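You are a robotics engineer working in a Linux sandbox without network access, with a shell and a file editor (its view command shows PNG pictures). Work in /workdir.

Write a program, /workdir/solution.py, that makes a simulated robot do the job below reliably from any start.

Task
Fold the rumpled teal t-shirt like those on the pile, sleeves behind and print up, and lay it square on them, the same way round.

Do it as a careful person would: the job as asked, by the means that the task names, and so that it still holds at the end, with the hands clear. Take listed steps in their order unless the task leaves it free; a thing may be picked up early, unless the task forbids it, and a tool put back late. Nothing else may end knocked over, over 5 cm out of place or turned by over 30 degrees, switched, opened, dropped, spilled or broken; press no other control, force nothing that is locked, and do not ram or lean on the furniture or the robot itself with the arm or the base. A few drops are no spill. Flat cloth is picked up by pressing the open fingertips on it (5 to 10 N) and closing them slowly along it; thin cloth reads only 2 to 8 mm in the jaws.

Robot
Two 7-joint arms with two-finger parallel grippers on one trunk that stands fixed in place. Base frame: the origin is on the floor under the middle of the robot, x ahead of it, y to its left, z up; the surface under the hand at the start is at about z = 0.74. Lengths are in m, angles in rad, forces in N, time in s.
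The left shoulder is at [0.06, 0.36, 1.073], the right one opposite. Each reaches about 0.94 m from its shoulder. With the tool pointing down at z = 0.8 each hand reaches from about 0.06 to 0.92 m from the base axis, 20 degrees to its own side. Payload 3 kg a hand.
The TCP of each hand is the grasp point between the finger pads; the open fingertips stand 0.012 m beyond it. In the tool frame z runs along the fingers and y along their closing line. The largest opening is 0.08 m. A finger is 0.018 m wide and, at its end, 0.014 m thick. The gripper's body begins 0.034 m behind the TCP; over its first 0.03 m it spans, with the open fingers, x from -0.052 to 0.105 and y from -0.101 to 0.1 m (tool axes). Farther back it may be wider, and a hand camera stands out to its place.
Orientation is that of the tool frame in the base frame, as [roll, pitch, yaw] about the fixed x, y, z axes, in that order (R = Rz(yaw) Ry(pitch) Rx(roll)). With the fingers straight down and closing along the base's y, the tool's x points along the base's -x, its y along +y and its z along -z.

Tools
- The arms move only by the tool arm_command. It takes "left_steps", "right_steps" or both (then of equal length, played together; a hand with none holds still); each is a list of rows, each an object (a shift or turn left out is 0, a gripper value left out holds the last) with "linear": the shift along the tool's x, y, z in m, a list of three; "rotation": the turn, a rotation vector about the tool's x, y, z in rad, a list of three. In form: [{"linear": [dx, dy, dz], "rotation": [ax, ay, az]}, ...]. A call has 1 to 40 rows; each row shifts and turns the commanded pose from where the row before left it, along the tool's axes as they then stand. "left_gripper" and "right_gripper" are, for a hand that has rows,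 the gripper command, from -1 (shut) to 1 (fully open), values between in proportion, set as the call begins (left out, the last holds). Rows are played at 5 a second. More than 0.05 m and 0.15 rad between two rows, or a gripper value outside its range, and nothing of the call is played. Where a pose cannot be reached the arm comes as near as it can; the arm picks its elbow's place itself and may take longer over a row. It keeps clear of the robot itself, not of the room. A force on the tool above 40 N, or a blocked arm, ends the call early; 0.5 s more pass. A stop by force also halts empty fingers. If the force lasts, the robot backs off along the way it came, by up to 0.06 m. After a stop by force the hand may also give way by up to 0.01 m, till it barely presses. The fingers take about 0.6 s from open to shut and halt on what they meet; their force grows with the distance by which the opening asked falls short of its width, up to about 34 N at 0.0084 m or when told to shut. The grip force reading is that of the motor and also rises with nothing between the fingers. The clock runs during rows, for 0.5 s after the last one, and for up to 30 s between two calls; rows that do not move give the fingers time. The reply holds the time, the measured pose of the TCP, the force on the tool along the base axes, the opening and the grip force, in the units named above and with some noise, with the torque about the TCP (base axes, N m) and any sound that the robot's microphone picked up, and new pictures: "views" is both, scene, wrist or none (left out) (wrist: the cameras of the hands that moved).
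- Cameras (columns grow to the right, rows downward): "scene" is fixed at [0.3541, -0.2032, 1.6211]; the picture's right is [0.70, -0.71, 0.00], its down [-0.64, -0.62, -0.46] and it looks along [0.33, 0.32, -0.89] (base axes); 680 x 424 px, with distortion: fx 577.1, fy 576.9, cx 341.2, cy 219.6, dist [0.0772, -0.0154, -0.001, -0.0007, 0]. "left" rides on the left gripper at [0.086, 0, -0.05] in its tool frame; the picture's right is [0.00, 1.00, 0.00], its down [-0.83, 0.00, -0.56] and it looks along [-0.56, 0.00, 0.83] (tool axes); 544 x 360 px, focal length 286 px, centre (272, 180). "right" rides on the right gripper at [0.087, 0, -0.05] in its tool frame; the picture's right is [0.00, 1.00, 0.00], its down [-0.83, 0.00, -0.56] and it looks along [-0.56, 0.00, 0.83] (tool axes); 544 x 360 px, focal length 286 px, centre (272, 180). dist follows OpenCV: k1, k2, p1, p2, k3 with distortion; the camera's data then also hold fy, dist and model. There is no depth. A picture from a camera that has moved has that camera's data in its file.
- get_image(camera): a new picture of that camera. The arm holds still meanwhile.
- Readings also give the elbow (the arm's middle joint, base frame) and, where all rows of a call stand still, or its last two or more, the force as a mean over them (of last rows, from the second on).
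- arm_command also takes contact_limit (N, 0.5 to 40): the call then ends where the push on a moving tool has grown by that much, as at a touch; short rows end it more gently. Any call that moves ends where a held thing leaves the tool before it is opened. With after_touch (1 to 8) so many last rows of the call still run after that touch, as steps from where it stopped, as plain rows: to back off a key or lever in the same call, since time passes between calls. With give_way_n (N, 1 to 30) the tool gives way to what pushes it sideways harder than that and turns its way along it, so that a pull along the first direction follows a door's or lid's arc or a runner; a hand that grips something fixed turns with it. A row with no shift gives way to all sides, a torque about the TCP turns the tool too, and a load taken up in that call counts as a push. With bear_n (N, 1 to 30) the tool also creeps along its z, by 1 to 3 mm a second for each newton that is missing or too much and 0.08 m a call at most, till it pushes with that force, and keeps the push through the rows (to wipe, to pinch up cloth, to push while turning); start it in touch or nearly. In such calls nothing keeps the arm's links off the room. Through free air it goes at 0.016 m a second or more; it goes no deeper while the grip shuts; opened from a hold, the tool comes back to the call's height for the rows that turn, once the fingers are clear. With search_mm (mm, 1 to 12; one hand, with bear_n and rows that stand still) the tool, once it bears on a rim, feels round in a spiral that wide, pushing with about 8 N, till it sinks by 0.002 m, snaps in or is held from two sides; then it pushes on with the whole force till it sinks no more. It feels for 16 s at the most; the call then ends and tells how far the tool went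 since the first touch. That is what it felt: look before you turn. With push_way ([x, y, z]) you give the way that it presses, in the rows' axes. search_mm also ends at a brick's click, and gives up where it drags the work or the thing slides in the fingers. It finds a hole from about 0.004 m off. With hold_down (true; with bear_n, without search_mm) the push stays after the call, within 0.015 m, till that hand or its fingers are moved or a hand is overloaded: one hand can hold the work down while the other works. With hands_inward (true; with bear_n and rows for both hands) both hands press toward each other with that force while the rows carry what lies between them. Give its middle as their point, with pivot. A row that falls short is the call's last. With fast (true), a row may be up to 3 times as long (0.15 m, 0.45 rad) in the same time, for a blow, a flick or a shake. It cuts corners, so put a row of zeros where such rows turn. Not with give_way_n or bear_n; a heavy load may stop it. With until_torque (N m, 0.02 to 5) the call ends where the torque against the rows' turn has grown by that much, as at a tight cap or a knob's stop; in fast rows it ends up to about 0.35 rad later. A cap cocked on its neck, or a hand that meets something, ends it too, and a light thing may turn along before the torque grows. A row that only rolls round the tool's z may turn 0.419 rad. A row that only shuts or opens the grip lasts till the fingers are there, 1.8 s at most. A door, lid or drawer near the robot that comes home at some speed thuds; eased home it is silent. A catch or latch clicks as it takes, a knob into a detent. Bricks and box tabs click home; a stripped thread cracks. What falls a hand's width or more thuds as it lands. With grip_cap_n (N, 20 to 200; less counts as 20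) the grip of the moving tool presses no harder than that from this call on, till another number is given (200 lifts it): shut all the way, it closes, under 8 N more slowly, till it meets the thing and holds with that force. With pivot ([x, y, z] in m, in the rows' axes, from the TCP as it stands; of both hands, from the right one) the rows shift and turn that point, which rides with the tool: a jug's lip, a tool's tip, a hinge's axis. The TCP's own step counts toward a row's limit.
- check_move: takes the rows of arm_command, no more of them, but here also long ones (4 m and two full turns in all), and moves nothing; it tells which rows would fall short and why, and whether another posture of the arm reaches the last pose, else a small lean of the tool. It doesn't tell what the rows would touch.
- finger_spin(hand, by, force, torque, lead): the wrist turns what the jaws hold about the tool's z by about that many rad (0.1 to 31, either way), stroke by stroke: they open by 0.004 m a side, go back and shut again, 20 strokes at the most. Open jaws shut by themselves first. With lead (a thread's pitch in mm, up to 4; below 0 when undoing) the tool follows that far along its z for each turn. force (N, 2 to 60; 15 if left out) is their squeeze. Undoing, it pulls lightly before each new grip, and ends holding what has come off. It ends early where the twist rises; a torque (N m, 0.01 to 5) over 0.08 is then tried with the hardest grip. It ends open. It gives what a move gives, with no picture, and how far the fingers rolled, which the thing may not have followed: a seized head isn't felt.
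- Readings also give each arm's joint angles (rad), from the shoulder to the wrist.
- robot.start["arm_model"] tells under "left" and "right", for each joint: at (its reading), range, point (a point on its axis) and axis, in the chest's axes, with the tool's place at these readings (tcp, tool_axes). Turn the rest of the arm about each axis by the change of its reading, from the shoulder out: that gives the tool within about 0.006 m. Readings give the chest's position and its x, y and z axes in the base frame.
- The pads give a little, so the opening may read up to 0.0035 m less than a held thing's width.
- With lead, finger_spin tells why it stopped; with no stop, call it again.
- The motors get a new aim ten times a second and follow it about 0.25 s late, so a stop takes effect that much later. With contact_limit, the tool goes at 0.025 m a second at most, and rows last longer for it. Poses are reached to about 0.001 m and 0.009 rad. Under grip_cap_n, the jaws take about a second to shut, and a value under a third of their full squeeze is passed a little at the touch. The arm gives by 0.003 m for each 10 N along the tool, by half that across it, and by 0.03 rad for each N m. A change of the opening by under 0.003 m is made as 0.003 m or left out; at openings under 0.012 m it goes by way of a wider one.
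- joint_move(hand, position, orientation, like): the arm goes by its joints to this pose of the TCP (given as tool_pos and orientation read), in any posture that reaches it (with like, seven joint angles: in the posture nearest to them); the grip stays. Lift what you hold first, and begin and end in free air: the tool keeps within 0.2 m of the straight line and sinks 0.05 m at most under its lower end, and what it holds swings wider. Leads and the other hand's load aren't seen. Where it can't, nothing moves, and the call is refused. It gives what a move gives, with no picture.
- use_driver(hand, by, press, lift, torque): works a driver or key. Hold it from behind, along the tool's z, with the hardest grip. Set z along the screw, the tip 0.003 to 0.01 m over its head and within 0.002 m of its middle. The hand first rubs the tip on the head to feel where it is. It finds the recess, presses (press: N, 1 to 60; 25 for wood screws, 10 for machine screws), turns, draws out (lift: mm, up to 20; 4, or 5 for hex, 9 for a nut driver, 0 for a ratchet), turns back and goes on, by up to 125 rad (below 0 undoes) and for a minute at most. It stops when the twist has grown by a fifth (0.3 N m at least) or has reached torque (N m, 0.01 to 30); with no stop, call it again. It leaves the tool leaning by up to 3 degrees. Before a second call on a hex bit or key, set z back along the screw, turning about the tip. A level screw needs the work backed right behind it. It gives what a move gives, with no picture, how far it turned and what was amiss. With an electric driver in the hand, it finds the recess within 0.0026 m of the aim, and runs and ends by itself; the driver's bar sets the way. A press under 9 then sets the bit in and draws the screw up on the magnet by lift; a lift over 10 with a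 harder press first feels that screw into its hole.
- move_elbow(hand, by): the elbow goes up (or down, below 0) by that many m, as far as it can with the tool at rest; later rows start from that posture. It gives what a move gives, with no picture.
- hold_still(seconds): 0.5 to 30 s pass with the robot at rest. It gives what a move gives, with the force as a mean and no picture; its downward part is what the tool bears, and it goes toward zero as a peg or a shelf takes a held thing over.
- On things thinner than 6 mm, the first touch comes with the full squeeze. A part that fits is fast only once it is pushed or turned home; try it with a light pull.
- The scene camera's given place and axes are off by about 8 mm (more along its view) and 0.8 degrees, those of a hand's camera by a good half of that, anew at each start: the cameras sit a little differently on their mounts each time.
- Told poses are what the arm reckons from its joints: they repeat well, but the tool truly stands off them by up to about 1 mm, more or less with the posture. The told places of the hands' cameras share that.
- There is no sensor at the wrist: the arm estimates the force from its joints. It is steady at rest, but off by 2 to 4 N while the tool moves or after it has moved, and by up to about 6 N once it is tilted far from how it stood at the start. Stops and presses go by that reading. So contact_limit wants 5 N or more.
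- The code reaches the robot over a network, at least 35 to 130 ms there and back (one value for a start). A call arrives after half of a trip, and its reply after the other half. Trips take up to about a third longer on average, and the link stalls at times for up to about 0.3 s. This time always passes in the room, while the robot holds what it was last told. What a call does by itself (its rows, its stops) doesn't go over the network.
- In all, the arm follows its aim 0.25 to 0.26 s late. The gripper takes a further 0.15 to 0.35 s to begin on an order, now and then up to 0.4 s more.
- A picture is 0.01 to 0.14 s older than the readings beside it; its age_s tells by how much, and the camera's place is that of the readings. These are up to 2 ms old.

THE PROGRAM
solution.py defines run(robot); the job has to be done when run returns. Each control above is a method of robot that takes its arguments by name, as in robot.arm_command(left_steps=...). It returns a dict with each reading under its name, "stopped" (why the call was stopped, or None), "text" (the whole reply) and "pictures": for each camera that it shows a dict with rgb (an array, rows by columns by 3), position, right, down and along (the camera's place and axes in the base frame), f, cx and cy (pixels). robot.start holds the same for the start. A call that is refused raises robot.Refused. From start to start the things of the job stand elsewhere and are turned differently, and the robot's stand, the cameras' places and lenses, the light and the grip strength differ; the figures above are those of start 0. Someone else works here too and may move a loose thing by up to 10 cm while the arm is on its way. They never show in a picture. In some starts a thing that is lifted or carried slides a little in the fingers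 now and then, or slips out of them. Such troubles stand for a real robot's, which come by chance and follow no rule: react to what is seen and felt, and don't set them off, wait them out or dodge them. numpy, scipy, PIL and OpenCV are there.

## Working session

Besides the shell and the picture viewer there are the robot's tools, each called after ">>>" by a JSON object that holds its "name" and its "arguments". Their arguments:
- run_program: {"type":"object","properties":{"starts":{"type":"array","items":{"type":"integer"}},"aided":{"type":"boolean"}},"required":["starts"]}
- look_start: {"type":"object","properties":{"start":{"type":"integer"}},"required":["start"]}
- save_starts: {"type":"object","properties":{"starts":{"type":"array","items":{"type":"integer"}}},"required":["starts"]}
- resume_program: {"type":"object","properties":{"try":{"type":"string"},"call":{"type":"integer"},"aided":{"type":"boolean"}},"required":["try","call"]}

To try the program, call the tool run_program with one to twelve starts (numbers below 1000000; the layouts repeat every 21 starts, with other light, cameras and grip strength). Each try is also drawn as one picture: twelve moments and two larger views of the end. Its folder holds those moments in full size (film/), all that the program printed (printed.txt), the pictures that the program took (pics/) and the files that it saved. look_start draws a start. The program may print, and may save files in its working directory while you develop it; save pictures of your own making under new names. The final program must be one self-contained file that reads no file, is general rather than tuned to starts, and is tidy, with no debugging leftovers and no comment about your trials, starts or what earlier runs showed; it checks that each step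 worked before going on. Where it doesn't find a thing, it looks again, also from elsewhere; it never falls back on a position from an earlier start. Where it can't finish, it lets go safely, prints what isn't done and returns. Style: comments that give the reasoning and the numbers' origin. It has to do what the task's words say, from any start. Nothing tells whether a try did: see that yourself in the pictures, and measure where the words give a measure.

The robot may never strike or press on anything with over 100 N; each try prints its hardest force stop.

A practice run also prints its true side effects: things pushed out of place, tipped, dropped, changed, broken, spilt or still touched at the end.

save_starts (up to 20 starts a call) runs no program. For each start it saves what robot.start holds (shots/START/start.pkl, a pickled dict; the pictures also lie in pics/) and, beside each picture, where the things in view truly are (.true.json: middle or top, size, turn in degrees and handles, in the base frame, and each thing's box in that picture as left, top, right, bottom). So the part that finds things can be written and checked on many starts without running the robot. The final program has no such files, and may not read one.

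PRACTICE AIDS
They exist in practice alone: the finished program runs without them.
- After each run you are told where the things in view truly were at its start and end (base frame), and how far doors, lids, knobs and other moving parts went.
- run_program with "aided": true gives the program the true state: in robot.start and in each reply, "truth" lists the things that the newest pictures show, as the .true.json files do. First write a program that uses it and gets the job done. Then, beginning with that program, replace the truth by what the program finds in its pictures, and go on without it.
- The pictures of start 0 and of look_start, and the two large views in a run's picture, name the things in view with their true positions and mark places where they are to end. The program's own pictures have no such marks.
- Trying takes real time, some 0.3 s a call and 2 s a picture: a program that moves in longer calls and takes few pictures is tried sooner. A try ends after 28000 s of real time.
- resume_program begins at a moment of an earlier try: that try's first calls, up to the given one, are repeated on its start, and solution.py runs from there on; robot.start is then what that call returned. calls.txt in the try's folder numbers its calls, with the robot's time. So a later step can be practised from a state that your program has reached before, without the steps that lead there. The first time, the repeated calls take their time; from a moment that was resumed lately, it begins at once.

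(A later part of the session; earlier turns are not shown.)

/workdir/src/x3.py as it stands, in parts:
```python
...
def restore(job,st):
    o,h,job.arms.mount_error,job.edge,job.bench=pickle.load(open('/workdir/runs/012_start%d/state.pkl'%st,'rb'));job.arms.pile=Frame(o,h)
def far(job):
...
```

```bash
cd /workdir; cut -c1-220 runs/016_start0/log.txt; ls runs/016_start0/pics; cat > pics.py <<'E'
import sys,glob,cv2,numpy as np
# pics.py cols scale globs...
cols=int(sys.argv[1]);sc=float(sys.argv[2]);ims=[]
for p in sys.argv[3:]:
    for f in sorted(glob.glob('/workdir/runs/'+p+'.png')):
        im=cv2.resize(cv2.imread(f),(int(680*sc),int(424*sc)),interpolation=cv2.INTER_CUBIC);im=(255*(im/255.)**0.65).astype('u1')
        cv2.putText(im,f[14:].replace('/pics',''),(3,12),0,0.45,(0,255,255),1);ims.append(im)
while len(ims)%cols: ims.append(ims[0]*0)
cv2.imwrite('/workdir/m.png',np.vstack([np.hstack(ims[i:i+cols]) for i in range(0,len(ims),cols)]))
E
python3 pics.py 3 0.95 '016_start0/pics/*'
```

```text
/workdir/runs/016_start0
1 t=244.6 carry/look L [0.541 0.081 1.184] w79.4 g0 fz-2 R [ 0.642 -0.424  1.073] w79.7 g0 fz-2  r1
truth packet teal t-shirt [0.555, 0.192, 0.753] None 0.776 [[0.451, 0.287, 0.757], [0.486, 0.085, 0.755], [0.655, 0.123, 0.753], [0.611, 0.329, 0.751]] [0.545, 0.299, 0.741]
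truth packet folded teal t-shirt [0.669, -0.326, 0.771] None None None None
truth packet folded teal t-shirt [0.679, -0.33, 0.75] None None None None
packet [0.21  0.191] 0.8932 0.0
station [ 0.666 -0.328] [ 0.666 -0.188]
4 t=250.2 slide_pile/push_pile L [0.421 0.561 1.061] w79.4 g0 fz-2 R [ 0.661 -0.453  0.758] w79.7 g0 fz-1  r6
5 t=257.5 slide_pile/push_pile R [ 0.666 -0.288  0.761] w79.7 g0 fz-1  r16
push right [0.   0.14] False [1.1, -0.5, -0.7]
7 t=258.9 slide_pile/push_pile R [ 0.66  -0.327  0.88 ] w79.7 g0 fz-1  r2
8 t=262.0 slide_pile/find_pile L [0.42 0.56 1.06] w79.4 g0 fz-1 R [ 0.662 -0.186  1.073] w79.7 g0 fz-1  r3
pile True [0.006 0.001] -0.111
truth station teal t-shirt [0.555, 0.192, 0.753] None 0.776 [[0.451, 0.287, 0.757], [0.486, 0.085, 0.755], [0.655, 0.123, 0.753], [0.611, 0.329, 0.751]] [0.545, 0.299, 0.741]
truth station folded teal t-shirt [0.675, -0.186, 0.771] None None None None
truth station folded teal t-shirt [0.684, -0.195, 0.75] None None None None
fault 0.0 [0.645 0.141 0.741] [0.494 0.106 0.741]
10 t=266.8 stack/pinch_end L [0.643 0.279 0.895] w79.4 g0 fz-1 R [ 0.492 -0.034  0.896] w79.7 g0 fz-0  r5
11 t=269.1 pinch/pinch L [0.646 0.14  0.76 ] w39.7 g1 fz12 R [0.494 0.106 0.76 ] w39.4 g0 fz8  r13
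12 t=271.6 pinch/set_jaws L [0.647 0.139 0.762] w13.8 g4 fz2 R [0.493 0.107 0.761] w11.8 g4 fz3 stopped in row 2 (left hand): the held thing left the tool; the commanded pose is now the measured one r30
13 t=273.4 pinch/set_jaws L [0.647 0.139 0.762] w7.4 g31 fz3 R [0.493 0.107 0.761] w6.7 g30 fz4  r21
   pose [-2.899 -0.098 -0.023] [0.25  0.293 0.081]
14 t=276.7 carry/stack L [0.615 0.261 1.024] w7.0 g31 fz-1 R [0.464 0.227 1.022] w6.7 g29 fz-0  r35
16 t=283.6 carry/stack L [ 0.824 -0.126  1.016] w6.4 g29 fz1 R [ 0.81  -0.278  1.02 ] w6.4 g28 fz-1  r53
18 t=287.9 carry/stack L [ 0.609 -0.102  0.813] w6.4 g28 fz0 R [ 0.591 -0.256  0.813] w6.4 g28 fz1  r42
20 t=290.3 release/set_jaws L [ 0.608 -0.101  0.812] w50.2 g0 fz0 R [ 0.59  -0.257  0.812] w50.6 g0 fz-0  r20
21 t=292.2 stack/release L [ 0.559 -0.096  0.882] w50.2 g0 fz-1 R [ 0.54  -0.25   0.882] w50.6 g0 fz-2  r11
22 t=293.5 stack/part_hands L [0.559 0.024 0.932] w50.2 g0 fz-0 R [ 0.541 -0.371  0.933] w50.6 g0 fz-1  r1
23 t=297.4 carry/find_pile L [0.421 0.559 1.06 ] w80.0 g0 fz0 R [ 0.666 -0.186  1.075] w80.0 g0 fz-1  r4
top True [-0.002  0.002] 0.0196
truth top teal t-shirt [0.661, -0.186, 0.795] None 0.817 [[0.557, -0.262, 0.798], [0.743, -0.292, 0.783], [0.776, -0.112, 0.806], [0.58, -0.091, 0.797]] [0.776, -0.191, 0.783]
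truth top folded teal t-shirt [0.667, -0.185, 0.771] None None None None
truth top folded teal t-shirt [0.676, -0.193, 0.75] None None None None
26 t=302.4 slide_pile/push_pile L [0.42 0.56 1.06] w80.0 g0 fz-1 R [ 0.681 -0.061  0.757] w80.0 g0 fz-1  r4
27 t=310.0 slide_pile/push_pile R [ 0.672 -0.228  0.762] w80.0 g0 fz-1  r60
push right [-0.006 -0.141] False [0.5, 0.0, -0.8]
29 t=311.4 slide_pile/push_pile R [ 0.677 -0.188  0.882] w80.0 g0 fz-2  r2
30 t=314.7 slide_pile/find_pile L [0.42  0.561 1.06 ] w80.0 g0 fz0 R [ 0.663 -0.327  1.074] w80.0 g0 fz-2  r3
pile True [-0.017  0.001] -0.1673
truth end teal t-shirt [0.639, -0.328, 0.795] None 0.817 [[0.529, -0.396, 0.798], [0.712, -0.44, 0.782], [0.76, -0.263, 0.806], [0.566, -0.227, 0.798]] [0.753, -0.342, 0.783]
truth end folded teal t-shirt [0.645, -0.326, 0.771] None None None None
truth end folded teal t-shirt [0.654, -0.337, 0.75] None None None None
129_right.json
129_right.png
130_left.json
130_left.png
134_scene.json
134_scene.png
137_right.json
137_right.png
144_scene.json
144_scene.png
146_scene.json
146_scene.png
148_scene.json
148_scene.png
153_right.json
153_right.png
154_scene.json
154_scene.png
157_scene.json
157_scene.png
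160_right.json
160_right.png
```

View /workdir/m.png

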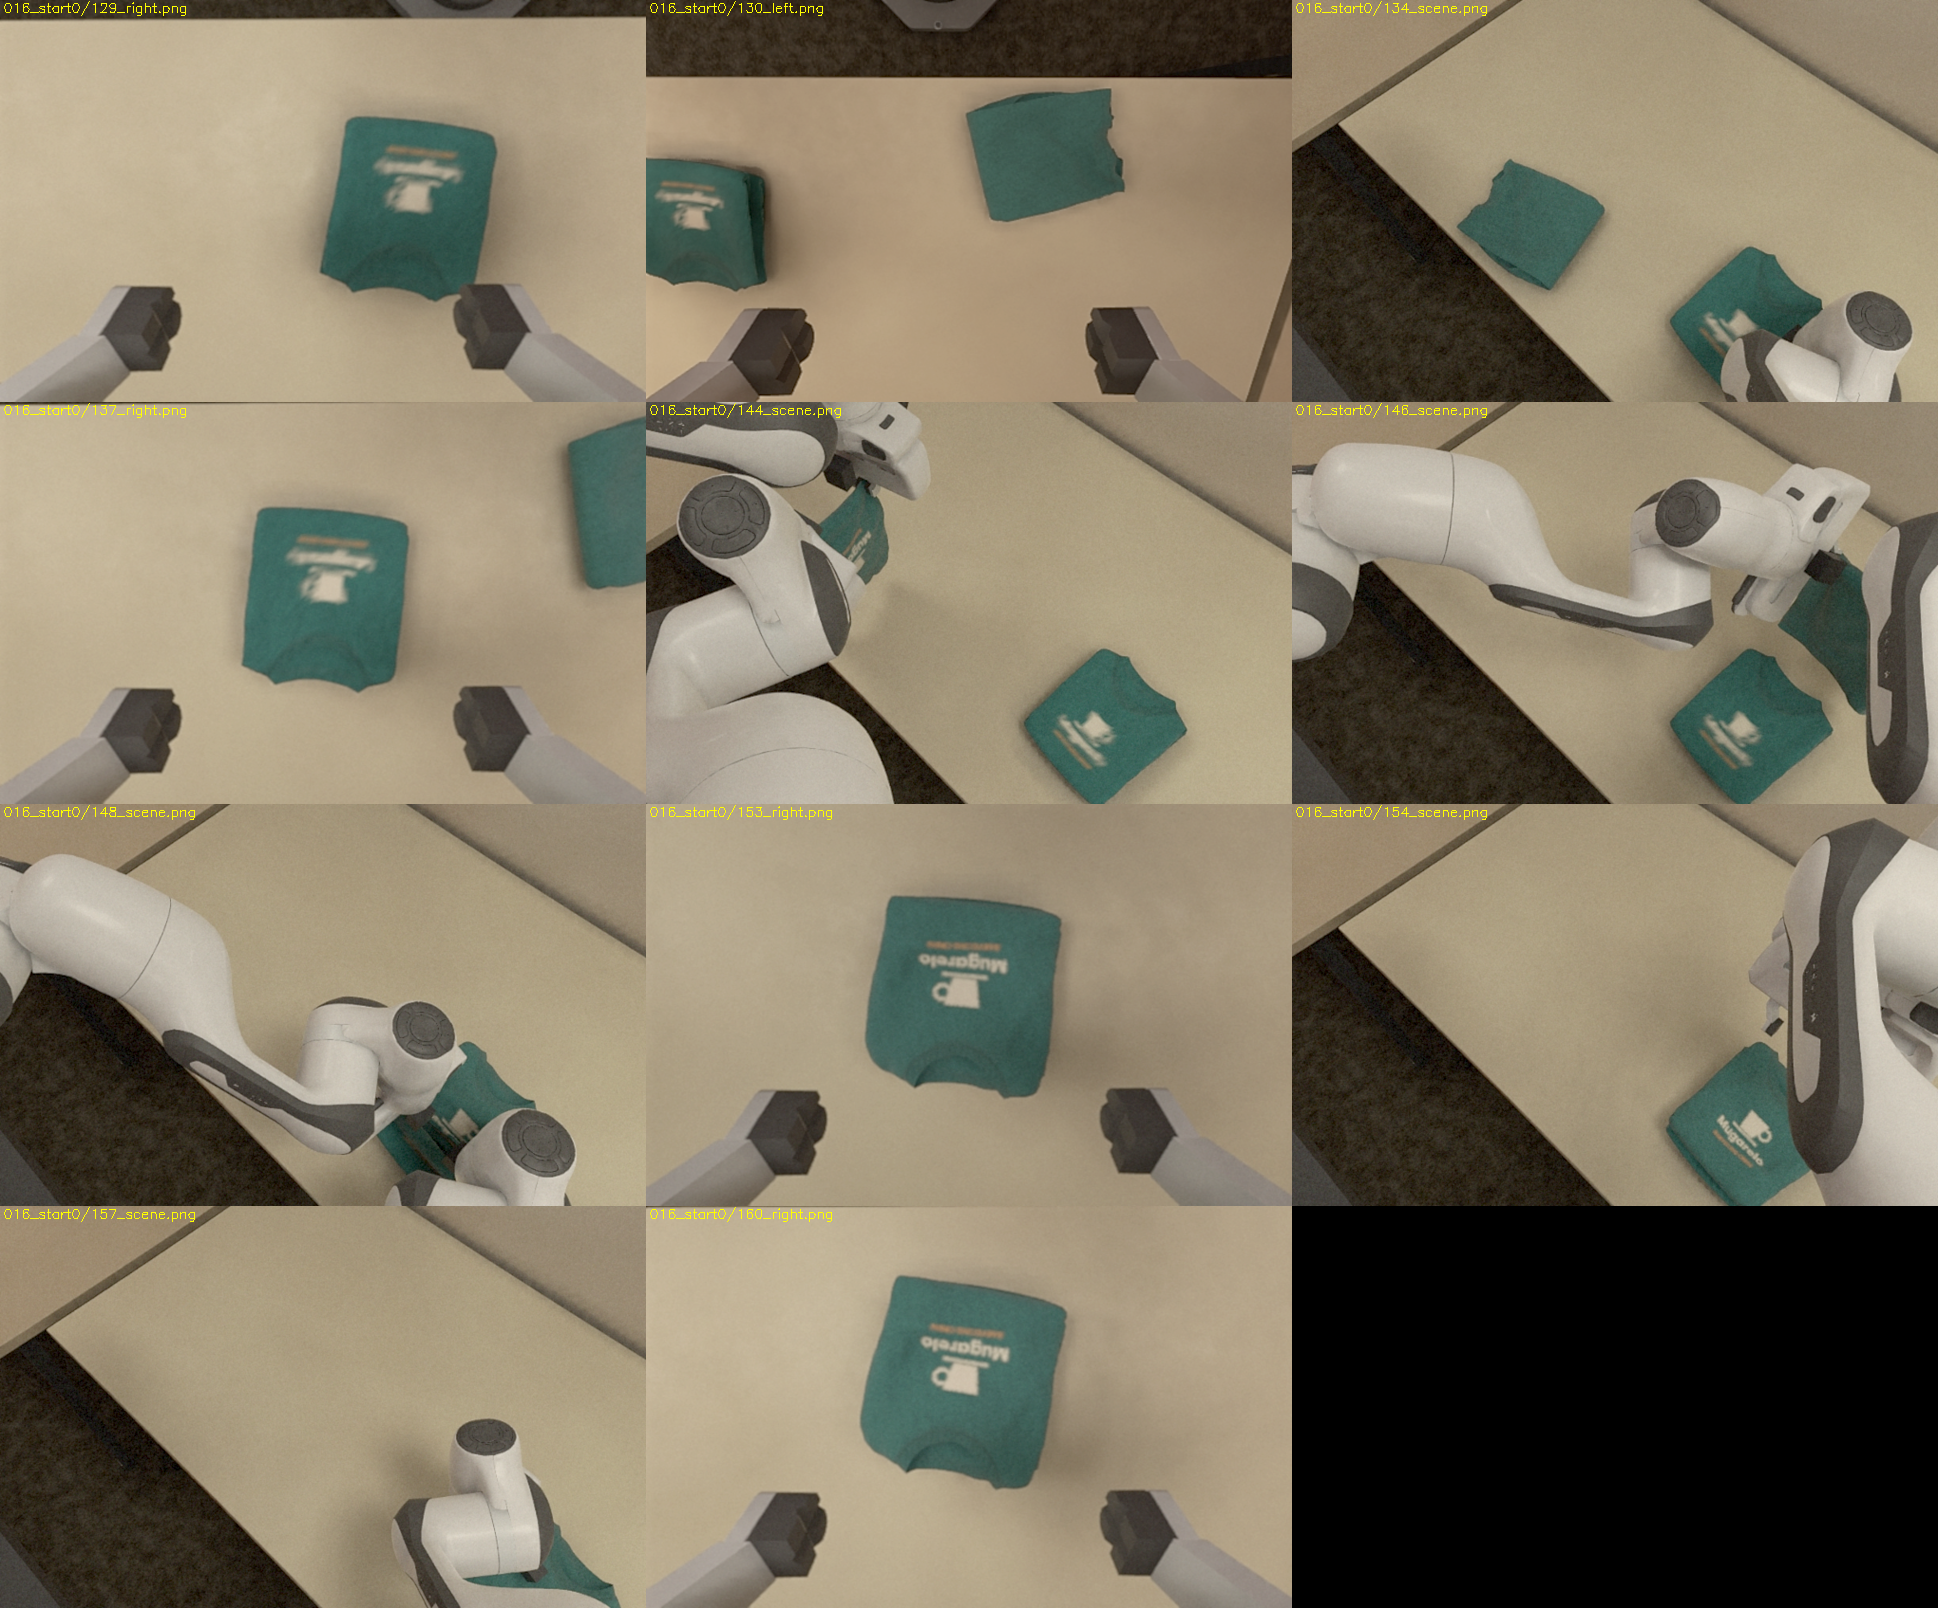

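```bash
cd /workdir; python3 seq.py 012 0.8 '*spread_l' 1 2 3 6 7 9 10 11 18; grep -h "SETBACK\|^/work" runs/012_*/log.txt | cut -c1-150
```

```text
/workdir/runs/012_start0
/workdir/runs/012_start1
/workdir/runs/012_start10
SETBACK the shirt is not in sight
SETBACK stopped in row 4 (left hand): the held thing left the tool; the commanded pose is now the measured one
/workdir/runs/012_start11
SETBACK the cloth slipped from the left hand
/workdir/runs/012_start12
SETBACK the fingers missed the cloth
/workdir/runs/012_start17
/workdir/runs/012_start18
/workdir/runs/012_start2
SETBACK the fingers missed the cloth
/workdir/runs/012_start3
/workdir/runs/012_start6
SETBACK the fingers missed the cloth
SETBACK the fingers missed the cloth
/workdir/runs/012_start7
SETBACK the shirt is not in sight
/workdir/runs/012_start9
SETBACK the cloth slipped from the right hand
SETBACK the fingers missed the cloth
```

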